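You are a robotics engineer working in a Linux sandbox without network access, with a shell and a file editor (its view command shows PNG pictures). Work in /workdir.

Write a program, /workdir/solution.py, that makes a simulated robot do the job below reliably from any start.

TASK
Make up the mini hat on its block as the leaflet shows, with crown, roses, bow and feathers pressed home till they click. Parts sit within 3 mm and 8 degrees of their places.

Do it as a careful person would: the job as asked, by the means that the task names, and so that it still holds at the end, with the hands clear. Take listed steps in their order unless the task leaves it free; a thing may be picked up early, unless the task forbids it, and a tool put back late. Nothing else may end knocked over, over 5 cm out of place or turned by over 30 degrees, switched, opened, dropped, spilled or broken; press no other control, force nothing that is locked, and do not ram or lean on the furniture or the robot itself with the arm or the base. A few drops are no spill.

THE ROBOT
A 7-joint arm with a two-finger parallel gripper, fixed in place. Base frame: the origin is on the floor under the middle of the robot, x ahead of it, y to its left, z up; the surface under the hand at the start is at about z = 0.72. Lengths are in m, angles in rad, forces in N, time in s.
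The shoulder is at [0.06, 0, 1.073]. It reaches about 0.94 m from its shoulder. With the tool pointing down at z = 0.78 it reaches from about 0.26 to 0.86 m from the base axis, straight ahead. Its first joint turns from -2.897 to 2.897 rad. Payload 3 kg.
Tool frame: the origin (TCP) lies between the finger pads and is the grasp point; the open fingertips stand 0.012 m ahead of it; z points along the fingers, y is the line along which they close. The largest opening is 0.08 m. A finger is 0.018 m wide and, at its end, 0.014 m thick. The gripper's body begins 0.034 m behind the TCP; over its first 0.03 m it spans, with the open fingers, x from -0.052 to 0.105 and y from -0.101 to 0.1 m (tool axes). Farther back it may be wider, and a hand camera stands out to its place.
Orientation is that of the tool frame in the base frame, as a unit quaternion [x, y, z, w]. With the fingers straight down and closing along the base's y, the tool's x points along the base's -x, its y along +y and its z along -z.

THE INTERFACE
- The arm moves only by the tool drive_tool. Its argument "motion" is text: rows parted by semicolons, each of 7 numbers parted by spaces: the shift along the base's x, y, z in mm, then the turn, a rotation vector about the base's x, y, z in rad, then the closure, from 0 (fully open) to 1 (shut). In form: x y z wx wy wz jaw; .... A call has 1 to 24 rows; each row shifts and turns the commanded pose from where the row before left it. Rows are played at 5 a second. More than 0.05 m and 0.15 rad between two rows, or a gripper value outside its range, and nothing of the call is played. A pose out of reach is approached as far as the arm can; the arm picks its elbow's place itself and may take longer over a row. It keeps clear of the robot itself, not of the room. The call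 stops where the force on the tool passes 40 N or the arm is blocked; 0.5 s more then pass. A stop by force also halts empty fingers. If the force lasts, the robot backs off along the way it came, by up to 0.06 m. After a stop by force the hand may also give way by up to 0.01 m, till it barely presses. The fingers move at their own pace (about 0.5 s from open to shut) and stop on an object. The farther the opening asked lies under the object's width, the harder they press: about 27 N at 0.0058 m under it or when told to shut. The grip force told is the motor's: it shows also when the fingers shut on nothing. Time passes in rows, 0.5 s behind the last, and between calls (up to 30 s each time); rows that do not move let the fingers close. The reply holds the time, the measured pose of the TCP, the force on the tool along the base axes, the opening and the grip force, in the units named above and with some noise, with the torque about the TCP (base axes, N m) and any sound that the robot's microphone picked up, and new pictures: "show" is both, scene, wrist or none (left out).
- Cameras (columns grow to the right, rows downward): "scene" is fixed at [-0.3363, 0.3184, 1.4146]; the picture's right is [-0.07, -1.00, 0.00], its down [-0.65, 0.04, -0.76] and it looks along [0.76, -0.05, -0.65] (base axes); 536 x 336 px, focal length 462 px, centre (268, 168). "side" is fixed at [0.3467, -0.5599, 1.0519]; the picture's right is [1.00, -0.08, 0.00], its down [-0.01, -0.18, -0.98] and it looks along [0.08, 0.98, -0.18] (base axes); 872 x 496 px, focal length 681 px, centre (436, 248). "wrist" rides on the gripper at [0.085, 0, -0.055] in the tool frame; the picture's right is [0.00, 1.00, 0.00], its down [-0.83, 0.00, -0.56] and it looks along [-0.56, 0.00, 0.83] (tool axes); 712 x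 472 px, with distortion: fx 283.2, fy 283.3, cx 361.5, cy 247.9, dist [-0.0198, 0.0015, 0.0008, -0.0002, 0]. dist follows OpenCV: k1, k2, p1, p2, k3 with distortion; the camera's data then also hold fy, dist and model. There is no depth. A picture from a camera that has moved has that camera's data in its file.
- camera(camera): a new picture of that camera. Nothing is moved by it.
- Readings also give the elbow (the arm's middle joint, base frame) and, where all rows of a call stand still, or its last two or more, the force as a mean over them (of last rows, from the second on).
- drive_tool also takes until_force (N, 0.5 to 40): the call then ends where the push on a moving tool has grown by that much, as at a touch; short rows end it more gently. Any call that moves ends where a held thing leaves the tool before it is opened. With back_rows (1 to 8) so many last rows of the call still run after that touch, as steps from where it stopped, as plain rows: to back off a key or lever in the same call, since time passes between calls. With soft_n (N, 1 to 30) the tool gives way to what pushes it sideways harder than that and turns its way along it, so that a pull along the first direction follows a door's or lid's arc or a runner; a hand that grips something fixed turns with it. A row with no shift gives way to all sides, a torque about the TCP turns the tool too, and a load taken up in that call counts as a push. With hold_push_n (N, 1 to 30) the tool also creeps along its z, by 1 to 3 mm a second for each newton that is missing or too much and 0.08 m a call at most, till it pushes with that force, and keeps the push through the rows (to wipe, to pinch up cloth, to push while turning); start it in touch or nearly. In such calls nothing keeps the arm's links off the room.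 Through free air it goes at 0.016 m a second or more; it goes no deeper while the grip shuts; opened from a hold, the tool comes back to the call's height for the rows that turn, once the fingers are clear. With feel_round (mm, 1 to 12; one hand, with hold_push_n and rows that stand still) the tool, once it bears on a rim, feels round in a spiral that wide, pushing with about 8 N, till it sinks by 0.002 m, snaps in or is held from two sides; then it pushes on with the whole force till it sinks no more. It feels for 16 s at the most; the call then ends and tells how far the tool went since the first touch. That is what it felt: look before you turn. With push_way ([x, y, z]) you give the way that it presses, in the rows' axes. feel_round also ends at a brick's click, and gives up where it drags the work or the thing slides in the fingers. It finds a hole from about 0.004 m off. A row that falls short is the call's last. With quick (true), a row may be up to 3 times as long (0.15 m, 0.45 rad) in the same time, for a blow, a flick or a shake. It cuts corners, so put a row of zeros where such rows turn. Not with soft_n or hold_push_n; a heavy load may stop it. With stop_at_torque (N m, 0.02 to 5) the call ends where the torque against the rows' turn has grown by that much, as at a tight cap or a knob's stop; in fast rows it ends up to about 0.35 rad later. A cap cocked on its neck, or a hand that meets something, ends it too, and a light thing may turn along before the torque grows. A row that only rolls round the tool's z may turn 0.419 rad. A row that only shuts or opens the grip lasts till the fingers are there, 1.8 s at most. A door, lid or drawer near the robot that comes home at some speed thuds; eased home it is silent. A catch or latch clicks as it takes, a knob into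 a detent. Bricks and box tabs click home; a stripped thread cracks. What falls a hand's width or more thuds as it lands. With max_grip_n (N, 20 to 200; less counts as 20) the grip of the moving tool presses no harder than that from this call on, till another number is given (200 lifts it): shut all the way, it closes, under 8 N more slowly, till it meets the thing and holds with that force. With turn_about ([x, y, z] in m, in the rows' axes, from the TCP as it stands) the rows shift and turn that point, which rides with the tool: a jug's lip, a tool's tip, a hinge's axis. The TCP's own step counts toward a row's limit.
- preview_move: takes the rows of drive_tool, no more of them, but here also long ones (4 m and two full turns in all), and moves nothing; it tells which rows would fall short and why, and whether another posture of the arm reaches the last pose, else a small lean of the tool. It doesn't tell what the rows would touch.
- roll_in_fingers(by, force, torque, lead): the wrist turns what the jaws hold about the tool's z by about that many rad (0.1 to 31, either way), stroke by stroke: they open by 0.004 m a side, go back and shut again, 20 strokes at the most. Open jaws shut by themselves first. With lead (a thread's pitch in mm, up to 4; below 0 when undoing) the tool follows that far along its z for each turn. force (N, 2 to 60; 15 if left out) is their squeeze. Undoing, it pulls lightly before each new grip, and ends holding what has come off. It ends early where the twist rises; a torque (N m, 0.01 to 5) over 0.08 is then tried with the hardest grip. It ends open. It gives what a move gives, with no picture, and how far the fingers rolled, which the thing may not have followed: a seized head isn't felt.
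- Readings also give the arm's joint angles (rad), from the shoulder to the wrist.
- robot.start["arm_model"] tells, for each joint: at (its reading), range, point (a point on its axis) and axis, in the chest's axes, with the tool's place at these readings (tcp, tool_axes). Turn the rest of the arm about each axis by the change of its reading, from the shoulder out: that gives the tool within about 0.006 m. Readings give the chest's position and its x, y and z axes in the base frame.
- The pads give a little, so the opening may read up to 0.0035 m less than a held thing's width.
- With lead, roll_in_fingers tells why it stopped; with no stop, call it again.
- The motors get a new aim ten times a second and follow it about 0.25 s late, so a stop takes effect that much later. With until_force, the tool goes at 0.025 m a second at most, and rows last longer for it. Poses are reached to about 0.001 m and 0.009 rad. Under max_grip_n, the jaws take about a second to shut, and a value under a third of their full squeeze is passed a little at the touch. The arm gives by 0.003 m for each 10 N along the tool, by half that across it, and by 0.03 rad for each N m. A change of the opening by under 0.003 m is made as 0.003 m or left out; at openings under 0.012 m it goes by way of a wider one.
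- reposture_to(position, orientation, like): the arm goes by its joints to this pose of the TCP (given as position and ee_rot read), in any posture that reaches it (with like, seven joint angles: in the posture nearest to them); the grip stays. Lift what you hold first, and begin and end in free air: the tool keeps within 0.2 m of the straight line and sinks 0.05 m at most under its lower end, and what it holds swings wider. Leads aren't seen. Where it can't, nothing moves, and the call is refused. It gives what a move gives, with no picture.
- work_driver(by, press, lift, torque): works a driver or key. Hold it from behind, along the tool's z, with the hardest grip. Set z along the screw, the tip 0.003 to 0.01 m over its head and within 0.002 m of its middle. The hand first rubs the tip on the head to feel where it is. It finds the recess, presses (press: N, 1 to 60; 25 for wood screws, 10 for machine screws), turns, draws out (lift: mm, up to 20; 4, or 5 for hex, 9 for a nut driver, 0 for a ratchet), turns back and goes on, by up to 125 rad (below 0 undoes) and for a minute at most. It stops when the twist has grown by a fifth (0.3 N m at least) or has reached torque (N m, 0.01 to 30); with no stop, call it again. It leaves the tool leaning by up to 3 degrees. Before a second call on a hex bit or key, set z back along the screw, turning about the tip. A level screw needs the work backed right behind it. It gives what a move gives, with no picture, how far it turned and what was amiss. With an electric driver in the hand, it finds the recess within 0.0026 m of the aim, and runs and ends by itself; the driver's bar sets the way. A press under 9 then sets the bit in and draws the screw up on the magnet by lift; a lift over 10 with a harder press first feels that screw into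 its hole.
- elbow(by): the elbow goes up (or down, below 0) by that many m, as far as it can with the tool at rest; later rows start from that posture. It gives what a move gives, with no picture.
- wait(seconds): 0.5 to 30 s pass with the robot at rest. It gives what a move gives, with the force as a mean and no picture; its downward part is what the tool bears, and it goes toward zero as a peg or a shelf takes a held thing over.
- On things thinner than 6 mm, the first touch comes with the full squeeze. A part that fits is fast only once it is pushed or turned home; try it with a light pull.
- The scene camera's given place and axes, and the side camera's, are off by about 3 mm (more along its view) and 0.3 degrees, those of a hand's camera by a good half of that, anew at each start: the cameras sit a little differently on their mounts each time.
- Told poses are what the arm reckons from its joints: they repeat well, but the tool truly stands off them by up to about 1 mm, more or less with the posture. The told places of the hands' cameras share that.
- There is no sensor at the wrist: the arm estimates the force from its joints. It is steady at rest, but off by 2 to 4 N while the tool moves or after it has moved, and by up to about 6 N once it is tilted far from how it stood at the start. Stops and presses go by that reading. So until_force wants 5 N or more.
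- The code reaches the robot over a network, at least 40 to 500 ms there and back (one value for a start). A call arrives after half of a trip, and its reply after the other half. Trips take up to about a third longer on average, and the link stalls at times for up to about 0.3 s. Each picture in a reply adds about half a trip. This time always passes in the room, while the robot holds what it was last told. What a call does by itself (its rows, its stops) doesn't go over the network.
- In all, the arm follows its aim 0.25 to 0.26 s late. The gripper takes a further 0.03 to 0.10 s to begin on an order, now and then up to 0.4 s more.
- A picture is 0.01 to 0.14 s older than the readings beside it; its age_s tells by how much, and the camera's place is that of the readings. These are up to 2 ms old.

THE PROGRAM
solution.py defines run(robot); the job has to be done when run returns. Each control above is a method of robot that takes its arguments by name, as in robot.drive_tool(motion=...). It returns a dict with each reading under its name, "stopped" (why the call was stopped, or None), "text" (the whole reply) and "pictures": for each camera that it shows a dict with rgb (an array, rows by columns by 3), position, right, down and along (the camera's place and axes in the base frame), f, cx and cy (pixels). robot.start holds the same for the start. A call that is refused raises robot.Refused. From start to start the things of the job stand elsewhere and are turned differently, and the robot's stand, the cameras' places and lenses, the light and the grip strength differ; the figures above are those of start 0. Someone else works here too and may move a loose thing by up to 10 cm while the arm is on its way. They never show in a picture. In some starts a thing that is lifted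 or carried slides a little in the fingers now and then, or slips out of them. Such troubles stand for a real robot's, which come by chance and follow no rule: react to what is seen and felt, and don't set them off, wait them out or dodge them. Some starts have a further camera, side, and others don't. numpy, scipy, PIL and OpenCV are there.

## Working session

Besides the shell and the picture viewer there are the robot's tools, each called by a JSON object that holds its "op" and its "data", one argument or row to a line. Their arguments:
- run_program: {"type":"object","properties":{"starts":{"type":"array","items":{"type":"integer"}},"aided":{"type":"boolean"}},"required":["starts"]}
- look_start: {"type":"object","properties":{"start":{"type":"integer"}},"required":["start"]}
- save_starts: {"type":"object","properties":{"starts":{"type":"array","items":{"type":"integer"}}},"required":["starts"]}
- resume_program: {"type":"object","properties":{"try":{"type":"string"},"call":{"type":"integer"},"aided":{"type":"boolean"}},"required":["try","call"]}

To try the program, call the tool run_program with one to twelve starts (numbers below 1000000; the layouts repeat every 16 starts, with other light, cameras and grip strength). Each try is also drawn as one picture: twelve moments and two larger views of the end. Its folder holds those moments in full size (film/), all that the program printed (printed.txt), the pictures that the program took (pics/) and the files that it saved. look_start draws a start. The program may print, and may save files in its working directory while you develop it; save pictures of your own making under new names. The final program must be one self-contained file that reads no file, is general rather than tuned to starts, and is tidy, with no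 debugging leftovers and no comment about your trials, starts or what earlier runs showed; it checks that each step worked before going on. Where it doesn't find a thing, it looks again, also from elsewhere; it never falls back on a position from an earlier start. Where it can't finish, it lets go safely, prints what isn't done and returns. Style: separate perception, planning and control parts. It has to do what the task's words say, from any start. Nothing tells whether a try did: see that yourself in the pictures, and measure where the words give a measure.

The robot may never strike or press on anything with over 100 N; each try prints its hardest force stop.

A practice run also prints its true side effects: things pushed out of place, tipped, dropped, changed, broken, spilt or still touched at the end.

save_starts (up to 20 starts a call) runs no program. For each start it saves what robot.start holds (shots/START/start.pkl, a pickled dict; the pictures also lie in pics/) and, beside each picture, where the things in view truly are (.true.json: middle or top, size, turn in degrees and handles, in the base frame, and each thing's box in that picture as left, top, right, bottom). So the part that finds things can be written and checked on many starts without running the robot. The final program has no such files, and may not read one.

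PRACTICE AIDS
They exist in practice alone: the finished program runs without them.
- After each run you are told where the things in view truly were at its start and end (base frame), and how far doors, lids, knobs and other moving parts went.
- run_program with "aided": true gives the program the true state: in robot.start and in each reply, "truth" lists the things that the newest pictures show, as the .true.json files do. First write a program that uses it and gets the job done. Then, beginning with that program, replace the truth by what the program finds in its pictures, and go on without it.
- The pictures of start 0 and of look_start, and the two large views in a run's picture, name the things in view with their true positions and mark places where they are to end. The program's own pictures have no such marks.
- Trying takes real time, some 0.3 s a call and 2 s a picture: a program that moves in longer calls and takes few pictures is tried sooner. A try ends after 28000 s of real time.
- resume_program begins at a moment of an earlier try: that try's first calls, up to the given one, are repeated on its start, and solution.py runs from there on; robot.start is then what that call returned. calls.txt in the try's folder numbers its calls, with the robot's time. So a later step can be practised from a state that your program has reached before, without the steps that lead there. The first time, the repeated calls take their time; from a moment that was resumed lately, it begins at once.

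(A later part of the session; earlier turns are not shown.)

```bash
cd /workdir && cat src/40*.py
```

```text
# ======================================================================================
# Perception: finding the parts, and whatever else stands about
# ======================================================================================

CELL = 3 * MM
HUNCH, FAIR, SURE = 0.2, 0.36, 0.52     # merits of a fit: worth a look, enough where a part is expected, enough anywhere


def resting(part, lean, yaw, place, floor=TABLE_Z):
    """Pose of a part that lies on a level floor, with its first piece over the place."""
    axes = turn(UP * yaw) @ turn(np.array(part.rest_axis) * lean * DEG)
    position = np.array([*place[:2], 0]) - axes @ part.pieces[0].middle
    position[2] = floor - (part.corners @ axes[2]).min()
    return pose(position, axes)


def likeness_at(views, colour, points, others=()):
    """Likeness of a table of points to a colour, in the views where nothing hides them; nearer views count more."""
    total, weight = 0.0, 1.0
    for view in views:
        pixels = view.project(points)
        share = sample(view.uncovered(others), pixels) / np.linalg.norm(points - view.camera[:3, 3], axis=-1) ** 4
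        total, weight = total + share * view.likeness(colour, pixels), weight + share
    return (total / weight).astype(np.float32)


def template(part, frame):
    """Weights that reward the part's colour within its plan and punish it round about."""
    half = int(part.radius / CELL) + 18
    plan = np.zeros((2 * half + 1,) * 2, np.uint8)
    for piece in part.pieces:
        if piece.colour == part.pieces[0].colour:
            cells = (apply(frame, piece.corners)[:, :2] / CELL + half).round().astype(np.int32)
            cv2.fillConvexPoly(plan, cv2.convexHull(cells), 1)
    border = cv2.dilate(plan, cv2.getStructuringElement(cv2.MORPH_ELLIPSE, (11, 11))) - cv2.dilate(plan, np.ones((3, 3)))
    smear = max(np.ptp(apply(frame, part.pieces[0].corners)[:, 2]) - 0.018, MM) / 2.5
    return cv2.GaussianBlur((plan / plan.sum() - 0.8 * border / border.sum()).astype(np.float32), (0, 0), smear / CELL)


def yaws_of(part, lean, step=15 * DEG):
    """The turns about the vertical that tell apart the poses of a part with that lean."""
    period = part.period if lean % 180 == 0 else 2 * np.pi
    return np.arange(0, max(period - 1e-6, 1e-6), step)


def likely_poses(part, lean, views, others, centre, radius, floor, vacant):
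    """The poses at which the views show most of the part's colour in the part's shape."""
    frames = [resting(part, lean, yaw, (0, 0), floor) for yaw in yaws_of(part, lean, (6 if part is RACK else 45) * DEG)]
    ticks = np.arange(-radius - part.radius, radius + part.radius, CELL)
    height = apply(frames[0], part.pieces[0].middle)[2]
    points = np.stack(np.meshgrid(centre[0] + ticks, centre[1] + ticks, height), -1)[:, :, 0]
    likeness = likeness_at(views, part.pieces[0].colour, points, others)
    likeness = cv2.morphologyEx(likeness, cv2.MORPH_CLOSE, np.ones((int(0.15 * part.radius / CELL) * 2 + 1,) * 2))
    responses = np.array([cv2.filter2D(likeness, -1, template(part, frame), borderType=cv2.BORDER_CONSTANT)
                          for frame in frames])
    best = responses.max(0)
    peaks = np.argwhere((best == cv2.dilate(best, np.ones((11, 11)))) & (best > 0.1))
    peaks = sorted((at for at in map(tuple, peaks) if vacant(points[at])), key=lambda at: -best[at])
    return [shifted(frames[responses[:, at[0], at[1]].argmax()], points[at] * (1, 1, 0))
            for at in peaks[:6] if best[at] > 0.4 * best[peaks[0]]]


def best_views(part, frame, views, others, count=3):
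    """The views that show most of the part's outline."""
    def worth(view):
        return len(outline(part, frame, view, others)[0]) / np.linalg.norm(view.camera[:3, 3] - frame[:3, 3])
    return sorted(views, key=worth, reverse=True)[:count]


def best_of(part, starts, views, others, shift):
    """The best fit from rough poses that may be off by shift mm, at any turn about the vertical."""
    def level_fit(start, seen_in, shift, about):
        about *= len(yaws_of(part, round(tilt_of(start) / DEG))) > 1
        return fit(part, start, seen_in, spread(shift, shift, about_z=about), others, pivot=pivot)

    pivot, close, best = part.pieces[0].middle, min(shift, 1.5), Fit(np.eye(4))
    for start in starts:
        seen_in = best_views(part, start, views, others)
        rough = level_fit(start, seen_in, shift, 4).pose
        centre = apply(rough, pivot)
        turned = max((level_fit(upright(centre, yaw) @ pose(-centre) @ rough, seen_in, close, 7)
                      for yaw in yaws_of(part, round(tilt_of(rough) / DEG))), key=Fit.merit)
        for doubt in (close, max(close, shift / 2)):
            found = level_fit(turned.pose, seen_in, doubt, 3)
            found.support *= min(1, found.seen / 60)
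            best = max(best, found, key=Fit.merit)
        if best.merit() > SURE + 0.15:
            break
    return best


def matched_points(left, right):
    """Points in space that two views from side by side agree on."""
    base = right.camera[:3, 3] - left.camera[:3, 3]
    down = unit(np.cross(left.camera[:3, 2] + right.camera[:3, 2], base))
    focal, (columns, rows) = left.focal[0], np.meshgrid(np.arange(-430, 430), np.arange(-240, 240))
    rays = np.dstack([columns / focal, rows / focal, np.ones(rows.shape)]) @ [unit(base), down, np.cross(unit(base), down)]
    images, free = [], []
    for view in (left, right):
        pixels = view.project(view.camera[:3, 3] + rays).astype(np.float32)
        images.append(cv2.remap(cv2.GaussianBlur(view.rgb, (0, 0), 0.8), pixels, None, cv2.INTER_LINEAR,
                                borderMode=cv2.BORDER_REPLICATE))
        free.append(cv2.erode(sample(view.free(), pixels), np.ones((11, 11))) > 0.5)
    matcher = cv2.StereoSGBM_create(0, 160, 5, P1=600, P2=2400, disp12MaxDiff=1, uniquenessRatio=15,
                                    speckleWindowSize=60, speckleRange=1)
    disparity = matcher.compute(*images) / 16
    texture = cv2.blur(np.abs(cv2.Sobel(images[0].mean(2), -1, 1, 0)) / 8, (3, 3))
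    row, column = np.nonzero((disparity > 10) & free[0] & (texture > 2))
    disparity = disparity[row, column]
    points = left.camera[:3, 3] + rays[row, column] * (focal * np.linalg.norm(base) / disparity)[:, None]
    return points[free[1][row, np.maximum(column - disparity.round().astype(int), 0)]]


def raised_points(views):
    """Points over the table on which at least two pairs of neighbouring views agree."""
    clouds = []
    for left, right in zip(views, views[1:]):
        if left.camera[:3, 2] @ right.camera[:3, 2] > np.cos(20 * DEG):
            points = matched_points(left, right)
            clouds.append(thinned(points[abs(points[:, 2] - TABLE_Z - 0.17) < 0.158], 3 * MM))
    points = np.vstack([np.zeros((0, 3)), *clouds])
    votes = sum(cKDTree(cloud).query(points, distance_upper_bound=8 * MM)[0] < 1 for cloud in clouds)
    return points[votes >= 2]


def flattened(points):
    """The points, with those about the largest sloping plane (the leaflet) moved onto it."""
    tall, best = points[points[:, 2] > TABLE_Z + 0.05], []
    for first, second, third in np.random.default_rng(0).choice(tall, (300, 3)) if len(tall) else ():
        normal = unit(np.cross(second - first, third - first))
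        if 0.3 < abs(normal[2]) < 0.9:
            best = max(best, tall[abs((tall - first) @ normal) < 4 * MM], key=len)
    if len(best) < 300:
        return points
    normal = np.linalg.svd(best - best.mean(0), full_matrices=False)[2][2]
    level, off = unit(np.cross(normal, UP)), (points - best.mean(0)) @ normal
    low, high = np.percentile(best @ level, (1, 99))
    onto = (abs(off) < 0.025) & (points @ level > low - 0.02) & (points @ level < high + 0.02)
    points = points - np.outer(off * onto, normal)
    return points[points[:, 2] > TABLE_Z]


def clutter_of(points, known):
    """The points that belong to no known thing, smoothed, with the gaps in their surface closed."""
    points = points[cKDTree(known).query(points, distance_upper_bound=0.02)[0] > 1]
    points = points[cKDTree(points[points[:, 2] > TABLE_Z + 0.028]).query(points)[0] < 0.02]
    points = flattened(points)
    groups = cKDTree(points).query_ball_point(thinned(points, 5 * MM), 0.012)
    points = thinned(np.array([points[group].mean(0) for group in groups if len(group) >= 8]).reshape(-1, 3), 5 * MM)
    cell, half = 8 * MM, 160
    heights = np.zeros((2 * half + 1,) * 2, np.float32)
    np.maximum.at(heights, tuple((points[:, :2] / cell).round().astype(int).clip(-half, half).T + half), points[:, 2])
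    closed = cv2.morphologyEx(heights, cv2.MORPH_CLOSE, np.ones((5, 5)))
    gaps = (closed > 0) & (heights == 0)
    return np.vstack([points, np.c_[(np.argwhere(gaps) - half) * cell, closed[gaps] - cell]])


def held_pose(part, in_hand, handle, view):
    """Pose of a held part in the tool frame; it counts as having slid only if that fits clearly better."""
    still, slid = (fit(part, view.tool @ in_hand, [view], doubt, (), view.tool[:3, :3], handle.middle)
                   for doubt in (spread(0.8, 0.4, 0.4, 0.5, 3 if part is PIN else 0.7, 3 if part is PIN else 1),
                                 spread(3, 0.4, 3, 2, 8, 3)))
    return inverse(view.tool) @ (slid if slid.merit() > still.merit() + 0.08 else still).pose


class World:
    """Where the things are, as far as the pictures have told."""

    def __init__(self):
        self.poses = {}
        self.seated = []                    # the parts that are on the hat
        self.raised = np.zeros((0, 3))      # points over the table, of known things and others
        self.clutter = np.zeros((0, 3))
        self.on_table = []                  # points known to lie on the table
        self.hunches = {}                   # places of doubtful finds

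    def others(self, part):
        return [(other, frame) for other, frame in self.poses.items() if other is not part]

    def skins(self, without=None):
        return np.vstack([np.zeros((1, 3))] + [apply(frame, part.skin) for part, frame in self.others(without)])

    def note(self, part, frame):
        """Takes a new pose over; the hat moves as a whole, and the rack with what stands in it."""
        if part in self.poses and (part in (BLOCK, RACK) or part in self.seated):
            change = frame @ inverse(self.poses[part])
            for other in [p for p in TRIMMINGS if self.in_rack(p)] if part is RACK else [BLOCK, *self.seated]:
                self.poses[other] = change @ self.poses[other]
        self.poses[part] = frame

    def holes(self):
        return apply(self.poses[RACK], np.array(RACK_HOLES) * MM) if RACK in self.poses else np.zeros((0, 3))

    def in_rack(self, part):
        return part in self.poses and np.any(np.linalg.norm(self.holes() - self.poses[part][:3, 3], axis=1) < 0.01)

    def map_table(self, views, centre):
        """Starts afresh with the large things that lie on the table, and with whatever else stands there."""
        self.poses = {part: self.poses[part] for part in [BLOCK, *self.seated] if self.seated}
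        self.clutter, self.hunches = np.zeros((0, 3)), {}
        self.add((RACK, BLOCK, BRIM, CROWN, BAND), views, centre)
        self.on_table += [point for part, frame in self.poses.items() for point in apply(frame, part.corners)]
        self.raised = raised_points(views)
        self.clutter = clutter_of(self.raised, self.skins())

    def add_small_parts(self, views, centre):
        self.add(FEATHERS, views, centre)
        for feather in filter(self.in_rack, FEATHERS):
            # Only the feathers show which way round the rack stands.
            if self.poses[feather][:3, 0] @ self.poses[RACK][:3, 0] < 0:
                self.poses[RACK] = self.poses[RACK] @ upright((0, 0, 0), np.pi)
        self.add(TRIMMINGS, views, centre)
        self.clutter = clutter_of(self.raised, self.skins())
        self.add([PIN], views, centre)

    def add(self, parts, views, centre):
        for part in parts:
            if part not in self.poses:
                found = self.search(part, views, centre, 0.55)
                if found.merit() > FAIR:
                    self.poses[part] = found.pose
                if HUNCH < found.merit() < SURE and not self.in_rack(part):
                    self.hunches[part] = apply(found.pose, part.middle)

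    def find_again(self, part, views, centre):
        if part in TRIMMINGS and RACK in self.poses and np.linalg.norm(self.poses[RACK][:3, 3] - centre) < 0.15:
            _ = self.confirm(RACK, views) or self.find_again(RACK, views, centre)
        found = self.search(part, views, centre, 0.2)
        expected = np.vstack([self.holes(), self.poses.get(part, np.eye(4))[:3, 3]])
        if found.merit() < (FAIR if np.linalg.norm(expected - found.pose[:3, 3], axis=1).min() < 0.015 else SURE):
            return False
        self.note(part, found.pose)
        return True

    def search(self, part, views, centre, radius):
        """Looks for a loose part in the holes of the rack and on the table round centre."""
        others = self.others(part)
        taken = cKDTree(np.vstack([self.skins(part), self.clutter])[:, :2])

        def vacant(point):
            return taken.query(point[:2])[0] > 5 * MM and 0.26 < np.linalg.norm((point - SHOULDER)[:2]) < 0.95

        found = self.search_rack(part, views) if part in TRIMMINGS else Fit(np.eye(4))
        for lean in part.rests:
            if found.merit() < SURE:
                starts = likely_poses(part, lean, views, others, centre, radius, TABLE_Z, vacant)
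                found = max(found, best_of(part, starts, views, others, max(6, 160 * part.radius)), key=Fit.merit)
        return found

    def search_rack(self, part, views):
        piece, others = part.pieces[0], self.others(part)
        starts = [upright(hole, yaw_of(self.poses[RACK])) for hole in self.holes()
                  if all(np.linalg.norm(hole - frame[:3, 3]) > 0.01 for _, frame in others)]
        core = 0.6 * piece.corners + 0.4 * piece.middle
        starts.sort(key=lambda start: -likeness_at(views, piece.colour, apply(start, core)[None]).mean())
        return best_of(part, starts[:2], views, others, 1.5)

    def confirm(self, part, views):
        """Brings a pose up to date from close views; False if the part isn't about there."""
        frame = self.poses[part]
        about = 3 * (len(yaws_of(part, round(tilt_of(frame) / DEG))) > 1)
        found = fit(part, frame, views, spread(2, 2, 0.4, about_z=about), self.others(part), pivot=part.pieces[0].middle)
        if found.merit() > FAIR:
            self.note(part, found.pose)
        return found.merit() > FAIR

    def confirm_seated(self, part, goal, view):
        """Whether a part that was let go at goal now sits at its seat."""
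        seat = shifted(goal, -UP * part.drop)
        found = fit(part, seat, [view], spread(0.7, 0.7, 3, about_z=3 * bool(part.period)), self.others(part))
        if found.merit() > FAIR:
            self.poses[part] = found.pose
            if near(found.pose, seat, 3 * MM, np.inf):
                self.poses[part] = shifted(found.pose, UP * (seat - found.pose)[2, 3])
                self.seated.append(part)
        return part in self.seated
```

```bash
cd /workdir && cat src/50*.py src/60*.py
```

```text
# ======================================================================================
# Planning
# ======================================================================================

HOVER = 0.05    # height over a grasp at which the hand stops to look
REACH = 0.718   # from the shoulder to the wrist
SURVEY_Z = 1.06


def survey_stations(middle, start):
    """Tool poses on two arcs about the shoulder: out looking down, and back looking outward."""
    angles = bearing(middle) + np.linspace(-39, 39, 7) * DEG
    if bearing(start[:3, 3]) > bearing(middle):
        angles = angles[::-1]
    return [pose(SHOULDER * (1, 1, 0) + heading(angle) * radius + UP * SURVEY_Z,
                 tool_axes(angle, heading(angle - np.pi / 2) * lean * DEG))
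            for radius, lean, arc in ((0.45, 0, angles), (0.52, 28, angles[::-1])) for angle in arc]


def search_places(middle):
    """Places all over the work area, the nearest to its middle first."""
    places = [SHOULDER * (1, 1, 0) + heading(bearing(middle) + angle * DEG) * radius + UP * TABLE_Z
              for radius, step in ((0.36, 30), (0.56, 22), (0.76, 15)) for angle in np.arange(-45, 46, step)]
    return sorted(places, key=lambda place: np.linalg.norm(place - middle))


def next_probe(tool, misses):
    """The level shift of the tool that is likeliest to bring a tip over its hole, after those that missed."""
    ahead = unit(tool[:3, 0] * (1, 1, 0))
    along, across = np.meshgrid(*[np.arange(-24, 25) * 0.25] * 2)
    shifts = (along[..., None] * ahead + across[..., None] * np.cross(UP, ahead)) * MM
    chance = (1 + (along / 2.2) ** 2 + (across / 1.5) ** 2) ** -3     # the camera judges worst along its view
    for miss in misses:
        chance *= 1 - 0.9 * np.exp(-(np.linalg.norm((shifts - miss)[..., :2], axis=-1) / (1.3 * MM)) ** 4)
    return shifts.reshape(-1, 3)[np.argmax(cv2.GaussianBlur(chance, (0, 0), 3))]


def seat_of(part):
    """The thing that a part goes on, and the part's pose there."""
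    if part is BRIM:
        return BLOCK, pose(UP * 28 * MM)
    if part is PIN:
        return CROWN, pose(UP * 56 * MM)
    if part in TRIMMINGS:
        return BRIM, pose(np.array([*SOCKETS[part.name], 14.3]) * MM)
    return BRIM, pose(UP * (3.5 if part is CROWN else 4) * MM)


def seat_goals(part, world):
    """The poses in which a part may be let go at its seat, each with a cost."""
    base, seat = seat_of(part)
    seat = shifted(world.poses[base] @ seat, UP * part.drop)
    if part is BRIM:
        # The hand comes in from the roses' side with the pin, which is easiest half sideways to the arm.
        facing = bearing(seat[:3, 3]) - np.pi / 2
        return [(upright(seat[:3, 3], facing + turned * DEG), abs(abs(turned) - 45) / 60) for turned in range(-75, 76, 15)]
    spins = np.arange(0, 2 * np.pi - 1e-6, part.period or 15 * DEG)
    return [(seat @ upright((0, 0, 0), spin), 0.7 * (part in ROSES and spin > 0)) for spin in spins]


def strain(tools):
    """How awkward each tool pose is for the arm; inf where it is beyond reach."""
    along = tools[..., :3, 2]
    wrist = tools[..., :3, 3] - 0.207 * along - SHOULDER
    wrist = wrist - 0.088 * unit(wrist - np.sum(wrist * along, -1, keepdims=True) * along)
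    stretch, outward = np.linalg.norm(wrist, axis=-1), np.arctan2(wrist[..., 1], wrist[..., 0])
    slope = (np.arccos(np.clip((stretch ** 2 + 0.0476) / (0.786 * stretch), -1, 1))
             - np.arcsin(wrist[..., 2] / stretch) + 12 * DEG)
    bend = np.arctan2(-along[..., 2], along[..., 0] * np.cos(outward) + along[..., 1] * np.sin(outward)) - slope
    yaw = np.arctan2(-tools[..., 1, 0] - tools[..., 0, 1], tools[..., 1, 1] - tools[..., 0, 0])
    roll = np.abs(wrap(yaw - outward - 0.75))
    tilt = np.arccos(np.clip(-along[..., 2], -1, 1))
    cost = (2 * np.exp((np.minimum(stretch, REACH) - REACH) / 0.015) + 0.5 * (roll / 2.6) ** 6
            + (np.minimum(bend + 5 * DEG, 0) / (25 * DEG)) ** 2 + tilt / (30 * DEG))
    return np.where((stretch < REACH) & (stretch > 0.25) & (roll < 2.6) & (tilt < 55 * DEG), cost, np.inf)


def hand_boxes(gap):
    return np.vstack([finger_boxes(gap), BODY_BOXES])


def bounds(points):
    return np.array([[points.min(0), points.max(0)]])


def box_distances(boxes, points):
    """Distance of each point from each box."""
    outside = np.maximum(np.maximum(boxes[:, None, 0] - points, points - boxes[:, None, 1]), 0)
    return np.sqrt(np.einsum('ijk,ijk->ij', outside, outside))


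def heights_over_table(boxes, tools):
    """Height of each box's lowest corner, for each tool pose."""
    upward = tools[..., None, 2, :3]
    return tools[..., None, 2, 3] + np.minimum(boxes[:, 0] * upward, boxes[:, 1] * upward).sum(-1) - TABLE_Z


def tightness(clearances):
    """Cost of the clearances of the hand's boxes; the body wants more room than the fingers."""
    room = np.array([1.5] * 4 + [5] * len(BODY_BOXES)) * MM
    cost = np.sum(0.8 * np.exp(-np.maximum(clearances, 0) / room), -1)
    return np.where(np.all(clearances > 0.45 * room, -1), cost, np.inf)


class Space:
    """The room that the hand has while it handles one part."""

    def __init__(self, world, part=None, banned=()):
        self.world, self.banned, self.costs = world, banned, {}
        tall = thinned(world.clutter[world.clutter[:, 2] > TABLE_Z + 0.23], 0.02)
        walls = [tall + UP * rise for rise in np.arange(0.04, 0.4, 0.04)]
        known = world.skins(part)
        self.points = np.vstack([known, world.clutter, *walls])
        self.margins = np.where(np.arange(len(self.points)) < len(known), 0, 3 * MM)

    def clearances(self, tool, boxes):
        """Distance from each box to the nearest obstacle other than the table, up to 3 cm."""
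        lowest = heights_over_table(boxes, tool).min() + TABLE_Z
        local = apply(inverse(tool), self.points)
        near = ((self.points[:, 2] > lowest - 0.03) & np.all(local > boxes[:, 0].min(0) - 0.03, 1)
                & np.all(local < boxes[:, 1].max(0) + 0.03, 1))
        return (box_distances(boxes, local[near]) - self.margins[near]).min(1, initial=0.03)

    def cost(self, tool, gap):
        """Cost of coming straight down to a pose."""
        if any(near(tool, banned, 0.02, 12 * DEG) for banned in self.banned):
            return np.inf
        key = ((tool.round(4) + 0.0).tobytes(), gap)
        if key not in self.costs:
            boxes = hand_boxes(gap)
            clearances = self.clearances(tool, boxes)
            if np.isfinite(tightness(clearances)):
                clearances = np.minimum(clearances, self.clearances(shifted(tool, UP * 0.03), boxes))
            self.costs[key] = float(tightness(clearances))
        return self.costs[key]

    def route(self, start, end, boxes):
        """Corners of the lowest clear way from start to end: up, across and down."""
        def clearance(corners):
            tools = np.array([corners[0], *glide(*corners, 0.025, 0.2)])
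            if np.isinf(strain(tools[[0, -1]])).any() and corners[0][2, 3] > lowest:
                return -1.0
            return min(min(self.clearances(tool, boxes).min(), heights_over_table(boxes, tool).min()) for tool in tools)

        lowest, tried = max(start[2, 3], end[2, 3]), []
        for height in lowest + np.arange(0, 0.25, 0.02):
            corners = [shifted(tool, UP * (height - tool[2, 3])) for tool in (start, end)]
            tried.append((clearance(corners), corners))
            if tried[-1][0] > 0.02:
                break
        room, corners = max(tried, key=lambda entry: entry[0])
        if room < 2 * MM:
            raise Trouble('no clear way for the hand')
        return corners

    def viewpoints(self, target):
        """Tool poses from which the camera sees a point, one for each side that it can come from."""
        outward = bearing(target)
        farthest = max(np.linalg.norm((target - SHOULDER)[:2]), 0.6)
        for side in (0, 70, -70, 180, 35, -35, 125):
            for lean, ahead, distance in ((0, 0.07, 0.17), (0, 0, 0.19), (25, 0.03, 0.2), (25, 0.03, 0.28), (35, 0, 0.36)):
                axes = tool_axes(outward + side * DEG, heading(outward - np.pi / 2) * lean * DEG)
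                tool = pose(target + axes @ (ahead, 0, -distance), axes)
                if (np.isfinite(strain(tool)) and np.linalg.norm((tool[:3, 3] - SHOULDER)[:2]) <= farthest + MM
                        and tool[2, 3] > TABLE_Z + 0.16 and self.clearances(tool, hand_boxes(0.08)).min() > 0.02):
                    yield tool
                    break

    def free_spots(self, radius):
        """Places on the table with room round them, the best first."""
        table = np.array(self.world.on_table)[:, :2]
        grid = np.stack(np.meshgrid(*(np.arange(low, high, 0.01) for low, high in zip(table.min(0), table.max(0)))), -1)
        sides = ConvexHull(table).equations
        grid = grid[np.all(grid @ sides[:, :2].T + sides[:, 2] < 0, -1)]
        room = cKDTree(self.points[:, :2]).query(grid)[0]
        worth = np.minimum(room, 0.12) - 0.15 * np.abs(np.linalg.norm(grid - SHOULDER[:2], axis=1) - 0.54)
        spots = []
        for index in np.argsort(-worth):
            if room[index] > radius and len(spots) < 3 and all(np.linalg.norm(grid[index] - spot) > 0.06 for spot in spots):
                spots.append(grid[index])
        return spots


@dataclass
class Transfer:
    """A way to take a part up and to bring it to a goal."""
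    handle: Handle
    grip: np.ndarray    # the tool in the part's frame
    goal: np.ndarray
    cost: float


def open_gap(handle):
    return min(handle.width + 14 * MM, 0.08)


def release_gap(handle):
    return max(handle.width + 6 * MM, 14 * MM)


def grips_of(handle):
    """Tool poses in the part's frame that close on a handle, and their costs."""
    pitches = [0] + [sign * pitch for pitch in (6, 12, 18, 25, 31, 37, 45, 57, 70, 76, 82, 90, 135, 155, 168, 180) for sign in (1, -1)]
    spin, pitch, aside, deep = (values.ravel() for values in np.meshgrid(
        np.arange(0, 360, handle.step), pitches, (0, -4.5, 4.5), (0, 2, 4, 6, 8)))
    grips = np.tile(np.eye(4), (len(spin), 1, 1))
    square = FINGERS_DOWN @ turn((0, -82 * DEG * (handle.skew != 0), 0)) @ turn(UP * handle.skew * DEG)
    grips[:, :3, :3] = turn(np.outer(spin, UP * DEG)) @ square @ turn(np.outer(-pitch, (0, DEG, 0)))
    grips[:, :3, 3] = handle.middle - np.einsum('ijk,ik->ij', grips[:, :3, :3], np.c_[aside, 0 * aside, deep] * MM)
    return grips, handle.cost + 0.05 * deep + 0.08 * np.abs(aside)


def open_cost(tools, gap):
    """Cost of tool poses over the bare table."""
    return strain(tools) + tightness(heights_over_table(hand_boxes(gap), tools))


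def best_goal(space, handle, grip, goals):
    """The cheapest of the goals for a part held with that grip, with its cost."""
    gap, best = release_gap(handle), (None, np.inf)
    tools = np.array([goal @ grip for goal, _ in goals])
    costs = np.array([cost for _, cost in goals]) + open_cost(tools, gap)
    for index in np.argsort(costs):
        if costs[index] < best[1]:
            best = min(best, (goals[index][0], costs[index] + space.cost(tools[index], gap)), key=lambda entry: entry[1])
    return best


def best_transfer(part, start, goals, space, seating):
    """The cheapest way to bring a part from start to one of the goals; None if there is none."""
    best = Transfer(None, None, None, np.inf)
    for handle in part.handles if goals else ():
        grips, costs = grips_of(handle)
        costs = costs + open_cost(start @ grips, open_gap(handle))
        # To seat a part, the camera has to see the end that goes in first.
        usable = np.isfinite(costs) & ((grips[:, 2, 0] < 0.5) & (handle.skew == 0) | (not seating))
        grips, costs = grips[usable], costs[usable]
        least = costs + np.min([cost + open_cost(goal @ grips, release_gap(handle)) for goal, cost in goals], axis=0)
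        for index in np.argsort(least):
            grip, bound = grips[index], least[index] + 0.1
            if bound >= best.cost:
                break
            extra = tightness(box_distances(hand_boxes(open_gap(handle)), apply(inverse(grip), part.skin)).min(1))
            if bound + extra < best.cost:
                extra += space.cost(start @ grip, open_gap(handle))
            if bound + extra < best.cost:
                goal, cost = best_goal(space, handle, grip, goals)
                best = min(best, Transfer(handle, grip, goal, costs[index] + extra + cost), key=lambda way: way.cost)
    return best if np.isfinite(best.cost) else None


def with_hat_made(world):
    """The world as it will be when only the pin is left."""
    later = copy.copy(world)
    later.poses = dict(world.poses)
    for part in (BRIM, CROWN, BAND, *TRIMMINGS):
        if part not in world.seated:
            goals = seat_goals(part, later)
            transfer = part is BRIM and part in world.poses and best_transfer(part, world.poses[part], goals, Space(later, part), True)
            later.poses[part] = transfer.goal if transfer else min(goals, key=lambda goal: goal[1])[0]
    return later


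def pin_gets_shut_in(world):
    """Whether the pin is much easier to take now than it will be beside the finished hat."""
    if PIN not in world.poses or BLOCK not in world.poses:
        return False
    start = world.poses[PIN]
    now, later = (best_transfer(PIN, start, [(start, 0)], Space(state, PIN), False) for state in (world, with_hat_made(world)))
    return bool(now) and (not later or later.cost > now.cost + 1)


def staging_goals(part, world, banned):
    """Poses on the table from which a part can be brought straight to its seat, with the cost of that."""
    later = with_hat_made(world) if part is PIN else world
    space, seats, goals = Space(later, part, banned), seat_goals(part, later), []
    for spot in Space(world, part).free_spots(part.radius + 0.02):
        for lean in part.rests:
            yaws = yaws_of(part, lean, 30 * DEG)
            for yaw in yaws:
                start = resting(part, lean, yaw, spot)
                onward = best_transfer(part, start, seats, space, True)
                spins = np.arange(0, 360, 15 if len(yaws) == 1 else 360) * DEG
                goals += [(start @ upright((0, 0, 0), spin), onward.cost) for spin in spins if onward]
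    return goals


# ======================================================================================
# Control
# ======================================================================================

class Arm:
    """Moves the hand. Each call starts from the measured pose, so that errors don't add up."""

    def __init__(self, robot):
        self.robot, self.reply = robot, robot.start
        self.lens = calibrate(robot.start['pictures']['wrist'], self.gap)
        self.jaw = 0.0
        self.least_gap = 0.0    # under this gap the fingers have lost what they held
        self.clicked = False

    @property
    def tool(self):
        return pose(self.reply['position'], Rotation.from_quat(self.reply['ee_rot']).as_matrix())

    @property
    def gap(self):
        return self.reply['finger_gap']

    @property
    def holds(self):
        return self.least_gap > 0

    def motion(self, tools):
        rows = [(*(new - old)[:3, 3] / MM, *rotvec(new[:3, :3] @ old[:3, :3].T), self.jaw)
                for old, new in zip([self.tool, *tools], tools[:24])]
        return '; '.join(' '.join(f'{value:.5f}' for value in row) for row in rows)

    def play(self, tools, **options):
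        """Drives through the poses; True if the call was stopped."""
        self.reply = self.robot.drive_tool(motion=self.motion(tools), **options)
        self.clicked |= 'snap' in str(self.reply.get('heard'))
        if self.gap < self.least_gap:
            self.least_gap = 0.0
            raise Trouble('it slipped out of the fingers')
        return bool(self.reply['stopped'])

    def reaches(self, corners):
        tools = [tool for leg in zip([self.tool, *corners], corners) for tool in glide(*leg, 0.3, 0.7)]
        try:
            return 'would fall short' not in self.robot.preview_move(motion=self.motion(tools))
        except self.robot.Refused:
            return False

    def elbow_drift(self):
        """How far the elbow has swung off the line from shoulder to hand, as it does when the hand turns a lot."""
        return self.reply['joint angles'][2]

    def straighten(self):
        """Swings the elbow back in small steps, with the hand at rest."""
        for _ in range(5):
            back = np.clip(self.elbow_drift(), -0.5, 0.5)
            if abs(back) > 0.15:
                like = np.array(self.reply['joint angles']) + (back, 0, -back, 0, 0, 0, 0)
                with suppress(self.robot.Refused):
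                    self.reply = self.robot.reposture_to(position=list(self.reply['position']),
                                                         orientation=list(self.reply['ee_rot']), like=like.tolist())

    def move(self, goal, step=0.04):
        """Goes straight to a pose through free air."""
        for _ in range(4):
            if self.play(glide(self.tool, goal, step)):
                raise Trouble('the hand was stopped on its way')
            if near(self.tool, goal, 2 * MM, 1.5 * DEG):
                return
        raise Trouble('a pose is out of reach')

    def lower(self, goal, force, step=2 * MM):
        """Goes over a pose and slowly down to it; True if it met that force on the way."""
        for _ in range(int((self.tool - goal)[2, 3] / (20 * step)) + 1):
            over = shifted(goal, UP * max((self.tool - goal)[2, 3] - step, 0))
            if self.play(glide(self.tool, over, 4 * MM) + glide(over, goal, step), until_force=force):
                return True
        return False

    def work_in(self):
        """Circles under a light push till the held part slips into its place."""
        self.play([self.tool] * 3, hold_push_n=15, feel_round=4, push_way=[0, 0, -1])

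    def set_gap(self, gap):
        """Takes effect with the next move."""
        self.jaw, self.least_gap = float(np.clip(1 - gap / 0.08, 0, 1)), 0.0

    def open(self, gap):
        self.set_gap(gap)
        self.play([self.tool] * 2)

    def close(self, width):
        """Shuts the fingers; True if they hold something of that width."""
        self.open(0.0)
        if abs(self.gap - width) < 1.5 * MM + 0.15 * width:
            self.least_gap = 0.5 * self.gap
        return self.holds

    def view(self):
        self.play([self.tool], show='wrist')
        return View(self.reply['pictures']['wrist'], self.gap, self.lens)
```

```bash
cd /workdir && cat src/70*.py; cat dev.py ed.py sh.py par.sh
```

```text
# ======================================================================================
# The job
# ======================================================================================

ORDER = [BRIM, CROWN, BAND, *ROSES, BOW, *FEATHERS, PIN]


class Job:
    def __init__(self, robot):
        self.arm, self.world = Arm(robot), World()
        scene = robot.start['pictures']['scene']
        self.middle = scene['position'] + scene['along'] * (TABLE_Z - scene['position'][2]) / scene['along'][2]
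        self.held = None        # the part in the fingers
        self.handle = None
        self.in_hand = None     # its pose in the tool frame
        self.origin = None      # where it was taken from
        self.banned = []        # tool poses that didn't work

    def work(self):
        self.survey()
        if pin_gets_shut_in(self.world):
            self.attempt(self.stage, PIN)
        for part in ORDER:
            self.attempt(self.mount, part)
        self.withdraw()

    def attempt(self, step, part):
        """Repeats a step, from wherever the part has got to, till it has worked."""
        for _ in range(7):
            try:
                self.free_hand()
                return step(part)
            except Trouble as trouble:
                print(f'{part.name}: {trouble}')
        raise Hopeless(f'gave up on the {part.name}')

    def stand_down(self):
        """Leaves things safe when the job can't be finished."""
        with suppress(Trouble, self.arm.robot.Refused):
            if self.arm.holds:
                self.set_down(self.origin)
        with suppress(Trouble, self.arm.robot.Refused):
            if self.held:
                self.release()
            self.withdraw()

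    # ---- Moving about ----

    def space(self, part=None):
        return Space(self.world, part or self.held, self.banned)

    def travel(self, goal, gap=None):
        """Goes up, across and down; on the way across the fingers go to the gap."""
        boxes = [hand_boxes(self.arm.gap), hand_boxes(gap or self.arm.gap)]
        if self.held:
            boxes += [bounds(apply(self.in_hand, piece.corners)) for piece in self.held.pieces]
        up, over = self.space().route(self.arm.tool, goal, np.vstack(boxes))
        if not near(self.arm.tool, up, 2 * MM, np.inf):
            self.arm.move(up, 0.03)
        if gap:
            self.arm.set_gap(gap)
        self.arm.move(over, 0.03 if self.held else 0.045)
        if not near(over, goal, MM, np.inf):
            self.arm.move(goal, 0.02)

    def rise(self, height):
        self.arm.move(shifted(self.arm.tool, UP * height), 0.015)

    def withdraw(self):
        self.rise(max(0.0, min(0.1, SURVEY_Z - self.arm.tool[2, 3])))

    def straighten(self):
        if abs(self.arm.elbow_drift()) > 0.3:
            self.withdraw()
            self.arm.straighten()

    # ---- Looking ----

    def survey(self):
        """Looks the table over from two arcs, and closely at the rack and at doubtful finds."""
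        arm, world, views = self.arm, self.world, []
        arm.move(shifted(arm.tool, UP * max(0.0, SURVEY_Z - arm.tool[2, 3])))
        for tool in survey_stations(self.middle, arm.tool):
            self.straighten()
            if arm.reaches([tool]):
                arm.move(tool, 0.045)
                views.append(arm.view())
        world.map_table(views, self.middle)
        if RACK in world.poses:
            close_views = self.look_round(apply(world.poses[RACK], RACK.middle), 4)
            world.confirm(RACK, close_views)
            views += close_views
        world.add_small_parts(views, self.middle)
        for part, place in world.hunches.items():
            if not self.look_for(part, [place], 2):
                world.poses.pop(part, None)

    def look_round(self, target, count):
        views = []
        self.straighten()
        for tool in self.space().viewpoints(target):
            if len(views) < count and self.arm.reaches([tool]):
                with suppress(Trouble):
                    self.travel(tool)
                    views.append(self.arm.view())
        return views

    def look_for(self, part, places, count):
        sights = ((self.look_round(place, count), place) for place in places)
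        return any(views and self.world.find_again(part, views, place) for views, place in sights)

    def find(self, part):
        """Looks for a part that isn't where it was thought to be, from more and more places."""
        poses = self.world.poses
        if self.look_for(part, [apply(poses[thing], thing.middle) for thing in (part, RACK, BLOCK) if thing in poses], 3):
            return
        self.survey()
        if part not in self.world.poses and not self.look_for(part, search_places(self.middle), 2):
            raise Hopeless(f'the {part.name} is nowhere to be seen')

    # ---- Handling ----

    def plan(self, part, goals, seating):
        """The best transfer that the arm can follow; None if there is none."""
        self.straighten()
        for _ in range(12):
            transfer = best_transfer(part, self.world.poses[part], goals, self.space(part), seating)
            if transfer is None:
                return None
            grasp, release = self.world.poses[part] @ transfer.grip, transfer.goal @ transfer.grip
            way = [shifted(tool, UP * rise) for tool in (grasp, release) for rise in (0.1, 0, 0.1)]
            if self.arm.reaches(way):
                return transfer
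            self.banned.append(release if self.arm.reaches(way[:3]) else grasp)
        return None

    def take(self, part, transfer):
        """Picks a part up; False if a close look shows that it lies elsewhere than was planned for."""
        arm, world, handle = self.arm, self.world, transfer.handle
        planned = world.poses[part]
        self.travel(shifted(planned @ transfer.grip, UP * HOVER), open_gap(handle))
        if not world.confirm(part, [arm.view()]):
            self.find(part)
            return False
        grasp = world.poses[part] @ transfer.grip
        if not near(planned, world.poses[part], 8 * MM, 12 * DEG) or np.isinf(self.space(part).cost(grasp, open_gap(handle))):
            return False
        arm.move(shifted(grasp, UP * (HOVER - 0.01)))
        if arm.lower(grasp, 7, 4 * MM) and not near(arm.tool, grasp, 2 * MM, np.inf):
            self.banned.append(grasp)
            self.rise(HOVER)
            raise Trouble('the fingers met something on the way down')
        self.held, self.handle, self.origin = part, handle, world.poses[part]
        self.in_hand = inverse(arm.tool) @ self.origin
        self.in_hand[1, 3] -= apply(self.in_hand, handle.middle)[1]
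        if not arm.close(handle.width):
            raise Trouble('the fingers missed it')
        self.rise(0.03)
        self.check_hold(arm.view())
        return True

    def check_hold(self, view):
        self.in_hand = held_pose(self.held, self.in_hand, self.handle, view)
        self.world.poses[self.held] = view.tool @ self.in_hand

    def release(self):
        self.world.poses[self.held] = self.arm.tool @ self.in_hand
        self.held = None
        self.arm.open(max(release_gap(self.handle), self.arm.gap + 4 * MM))
        self.rise(HOVER)

    def set_down(self, goal):
        tool = goal @ inverse(self.in_hand)
        if not near(self.arm.tool, tool, 3 * MM, 5 * DEG):
            self.travel(shifted(tool, UP * 0.025))
            if self.held in TRIMMINGS and tilt_of(goal) < 20 * DEG:
                tool = shifted(tool, self.find_hole(shifted(tool, UP * self.held.lead)))
            self.arm.lower(tool, 6, 3 * MM)
        self.release()

    def free_hand(self):
        """After a trouble: what the hand still holds goes back to where it came from, what it lost is looked for."""
        part = self.held
        if self.arm.holds:
            self.set_down(self.origin)
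        elif part:
            self.release()
            self.find(part)

    def stage(self, part):
        """Lays a part down where it can be taken up the right way for its seat."""
        for _ in range(4):
            if part not in self.world.poses:
                self.find(part)
            transfer = self.plan(part, staging_goals(part, self.world, self.banned), False)
            if transfer is None:
                self.banned.clear()
                self.find(part)
                raise Trouble('the hand has no way to take it')
            if self.take(part, transfer):
                self.set_down(transfer.goal)
                if not self.world.confirm(part, [self.arm.view()]):
                    self.find(part)
                return
        raise Trouble('it keeps turning up elsewhere')

    def mount(self, part):
        for _ in range(6):
            for thing in (seat_of(part)[0], part):
                if thing not in self.world.poses:
                    self.find(thing)
            transfer = self.plan(part, seat_goals(part, self.world), True)
            if transfer is None:
                self.stage(part)
            elif self.take(part, transfer):
                seat = self.put_on(part)
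                self.release()
                if not self.world.confirm_seated(part, seat, self.arm.view()):
                    raise Trouble('it does not sit in its place')
                return
        raise Trouble('it keeps turning up elsewhere')

    def put_on(self, part):
        """Brings the held part home, with a fresh look after each miss; gives the pose that it has reached."""
        for _ in range(3):
            seat = self.line_up(part)
            try:
                self.insert(part, seat @ inverse(self.in_hand))
                return seat
            except Missed as miss:
                print(f'{part.name}: {miss}')
                self.rise(max(0.0, (seat - self.arm.tool @ self.in_hand)[2, 3] + part.lead + 0.016))
        raise Trouble('it does not go home')

    def line_up(self, part):
        """Brings the held part over its seat and sights both; gives the pose that the part is to reach."""
        base = seat_of(part)[0]
        for _ in range(4):
            goal, _ = best_goal(self.space(), self.handle, inverse(self.in_hand), seat_goals(part, self.world))
            if goal is None:
                raise Trouble('it cannot reach its seat as it is held')
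            seat, tool = inverse(self.world.poses[base]) @ goal, goal @ inverse(self.in_hand)
            peek = -38 * MM * unit(tool[:3, 0] * (1, 1, 0)) * (part is BRIM)
            self.travel(shifted(tool, UP * (part.lead + 0.016) + peek))
            view = self.arm.view()
            self.check_hold(view)
            if not self.world.confirm(base, [view]):
                self.set_down(self.origin)
                self.find(base)
                raise Trouble('the hat has been moved')
            goal = self.world.poses[base] @ seat
            if near(goal @ inverse(self.in_hand), tool, 4 * MM, 5 * DEG):
                return goal
        raise Trouble('it keeps sliding in the fingers')

    def insert(self, part, home):
        """Lowers the held part into or onto its seat, and presses it till it clicks if it is to."""
        arm = self.arm
        arm.clicked = False
        if part is PIN or part in TRIMMINGS:
            home = shifted(home, self.find_hole(shifted(home, UP * (part.lead - part.drop))))
        else:
            arm.move(shifted(home, UP * (part.lead + 6 * MM)))
        if not arm.clicked:
            arm.lower(shifted(home, -UP * MM), 7, 3 * MM)
        if arm.tool[2, 3] > home[2, 3] + 2.5 * MM and part is not PIN and not arm.clicked:
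            arm.work_in()
        for force in (8, 15, 22, 30):
            if part.clicks and not arm.clicked:
                arm.lower(shifted(arm.tool, -UP * (4 + 0.4 * force) * MM), force)
        if part.clicks and not arm.clicked:
            raise Missed('it did not click')

    def find_hole(self, mouth):
        """Probes about a tool pose that should have the tip at a hole's mouth; gives the shift at which it has."""
        arm, misses = self.arm, []
        for _ in range(12):
            tool = shifted(mouth, next_probe(mouth, misses))
            arm.lower(shifted(tool, UP * ((arm.tool - tool)[2, 3] - (4 if misses else 10) * MM)), 5, 4 * MM)
            arm.lower(shifted(tool, -UP * 6.5 * MM), 5, 1.5 * MM)
            shift = (arm.tool - mouth)[:3, 3]
            if arm.clicked or shift[2] < -4 * MM:
                return shift * (1, 1, 0)
            misses.append(shift)
            self.rise(8 * MM)
        raise Missed('its tip did not find the hole')


def run(robot):
    job = Job(robot)
    try:
        job.work()
        print('The hat is made up.')
    except (Trouble, Hopeless, robot.Refused) as trouble:
        job.stand_down()
        print(f'Stopped: {trouble}. Not done:', ', '.join(part.name for part in ORDER if part not in job.world.seated))
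"""development helpers: loads the concatenated sources as a module"""
import glob,json,pickle,sys,time,types,os
import numpy as np, cv2
np.set_printoptions(precision=2,suppress=True,linewidth=170)
_src=''.join(open(f).read() for f in sorted(glob.glob('/workdir/src/[0-9]*.py')))
open('/workdir/tmp/cat.py','w').write(_src)
exec(compile(_src,'/workdir/tmp/cat.py','exec'))
def sheet(ims,cols,name='/workdir/tmp/a.png'):
    H=max(i.shape[0] for i in ims);W=max(i.shape[1] for i in ims)
    ims=[np.pad(i,((0,H-i.shape[0]),(0,W-i.shape[1]),(0,0))) for i in ims]
    while len(ims)%cols: ims.append(np.zeros_like(ims[0]))
    cv2.imwrite(name,np.vstack([np.hstack(ims[r:r+cols]) for r in range(0,len(ims),cols)]))
def raw_truth(s):
    th={}
    for f in glob.glob(f'/workdir/shots/{s}/pics/*.true.json'):
        for t in json.load(open(f))['things']: th[(t['name'],tuple(t['centre']))]=t
    return list(th.values())
def true_poses(s):
    T=raw_truth(s%16); out={}
    for t in T:
        c=np.array(t['centre']); y=t['yaw']*DEG; n=t['name']
        for k,nm in (('block','hat block'),('brim','straw hat brim'),('crown','straw hat crown'),('band','hat band')):
            if n==nm: out[k]=upright([c[0],c[1],.72],y)
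        if n=='pearl hatpin':
            a=heading(y+np.pi/2); out['pin']=pose([*(c-a*.0175)[:2],.7275],turn(UP*(y-np.pi/2))@turn([0,82*DEG,0]))
        if n=='hat bow':
            F=upright([c[0],c[1],.764],y); F=F@pose([-.03,.03,0]); out['rack']=shifted(F,-UP*.044)
            for k,(x,yy) in {'red rose':(30,-90),'yellow rose':(-30,-90),'pink rose':(-30,-30),'bow':(30,-30),'left feather':(-30,90),'right feather':(30,90)}.items(): out[k]=F@pose([x*MM,yy*MM,0])
    return out
def survey_data(s):
    return pickle.load(open(glob.glob(f'/workdir/runs/01[56]_start{s}/survey.pkl')[0],'rb'))
def gam(rgb,g=.65): return (255*(rgb[...,::-1]/255)**g).astype(np.uint8)
def overlay(view,uv,k=3,box=None,pad=15,cols=None):
    x0,y0,x1,y1=box if box else (max(0,int(uv[:,0].min()-pad)),max(0,int(uv[:,1].min()-pad)),int(uv[:,0].max()+pad),int(uv[:,1].max()+pad))
    im=cv2.resize(gam(view.rgb[y0:y1,x0:x1]),None,fx=k,fy=k,interpolation=cv2.INTER_CUBIC)
    for i,p in enumerate(uv): cv2.circle(im,tuple(np.round(((p-[x0,y0])+.5)*k-.5).astype(int)),1,(0,255,0) if cols is None else cols[i],-1)
    return im
P={p.name:p for p in [BLOCK,RACK,BRIM,CROWN,BAND,PIN,*TRIMMINGS]}
def load(run,call):
    d=pickle.load(open(glob.glob(f'/workdir/runs/{run}/v{call:03d}.pkl')[0],'rb'))
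    pic=dict(d['picture'],rgb=cv2.imdecode(d['picture']['rgb'],cv2.IMREAD_COLOR))
    v=View(pic,d['gap'],Lens(d['mount'],d['white'])); v.d=d; v.call=call; v.run=run
    w=World(); w.poses={P[n]:T for n,T in d['poses'].items()}; w.seated=[P[n] for n in d['seated']]; v.world=w
    return v
def calls(run): return sorted(int(os.path.basename(f)[1:-4]) for f in glob.glob(f'/workdir/runs/{run}/v*.pkl'))
def crop(v,part,T,size=330,others=(),dots=True,pad=12,g=.65):
    uv=v.project(apply(T,part.corners)); c=(uv.min(0)+uv.max(0))/2; h=np.ptp(uv,axis=0).max()/2+pad; k=size/(2*h)
    M=np.array([[k,0,-(c[0]-h)*k],[0,k,-(c[1]-h)*k]]); im=cv2.warpAffine(gam(v.rgb,g),M,(size,size),flags=cv2.INTER_CUBIC)
    if dots:
        for p in v.project(outline(part,T,v,others)[0]): cv2.circle(im,tuple(map(int,np.round(M@[*p,1]))),1,(0,255,0),-1)
    cv2.putText(im,'%s %d'%(v.run[-3:],v.call),(2,12),0,.4,(0,0,255)); return im
RUNS={6:'020_start6',0:'021_start0',1:'021_start1',3:'021_start3',**{s:f'024_start{s}' for s in (2,4,5,7,8,9,10,11,12,13,14,15)}}
def survey_views(run):
    vs=[]
    for c in calls(run)[:18]:
        vs.append(load(run,c))
    return vs
def desc(T): y,l=tool_angles(T); return 'r%.2f y%d t%d'%(np.linalg.norm((T[:3,3]-SHOULDER)[:2]),(y-bearing(T[:3,3]))/DEG,np.linalg.norm(l)/DEG)
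def world_of(s):
    W=pickle.load(open(f'/workdir/tmp/w{s}.pkl','rb')); w=World(); w.raised=W['raised']; w.poses={P[n]:T for n,T in true_poses(s).items()}; w.clutter=clutter_of(w.raised,w.skins())
    w.on_table=[p for k in (BLOCK,BRIM,CROWN,BAND,RACK) for p in apply(w.poses[k],k.corners)]
    return w
def sub(name,*pairs):
    import glob
    p=glob.glob(f'/workdir/src/{name}*.py')[0]; s=open(p).read()
    for a,b in zip(pairs[::2],pairs[1::2]):
        assert s.count(a)==1,(s.count(a),a); s=s.replace(a,b)
    open(p,'w').write(s)
def between(name,a,b,new):
    import glob
    p=glob.glob(f'/workdir/src/{name}*.py')[0]; s=open(p).read()
    i=s.index(a); j=s.index(b,i) if b else len(s); open(p,'w').write(s[:i]+new+s[j:])
import sys,re,glob
# sh.py run "start marker" n [nth] [a]: compact log; moves without events are hidden unless a is given
L=open(glob.glob(f'/workdir/runs/{sys.argv[1]}')[0]+'/log.txt').read().split('\n')
k=int(sys.argv[4]) if len(sys.argv)>4 else 0
i=[j for j,l in enumerate(L) if l.strip().startswith(sys.argv[2])][k]; n=0
for l in L[i:]:
    l=re.sub(r",? ?'stops so far': '[^']*'",'',l).replace('{}','').replace("{'show': 'wrist'}",'V').replace("'until_force': ",'uf'); l=re.sub(r' +',' ',l).rstrip()
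    if l.startswith(' #'):
        if len(sys.argv)<6 and not re.search("UF|STOP|heard|feel|short",l): 
            if ' V' in l: print('  ',l.split(' F ')[0])
            continue
        l=re.sub(r' q\S+','',l)
    print(l[:200]); n+=1
    if n>=int(sys.argv[3]): break
#!/bin/bash
# runs a script over all 16 layouts on two cores
export OMP_NUM_THREADS=1 OPENBLAS_NUM_THREADS=1
python $1 0,1,2,3,4,5,6,7 > tmp/o1.txt 2>&1 & sleep 1; python $1 8,9,10,11,12,13,14,15 > tmp/o2.txt 2>&1; wait; cat tmp/o1.txt tmp/o2.txt
```

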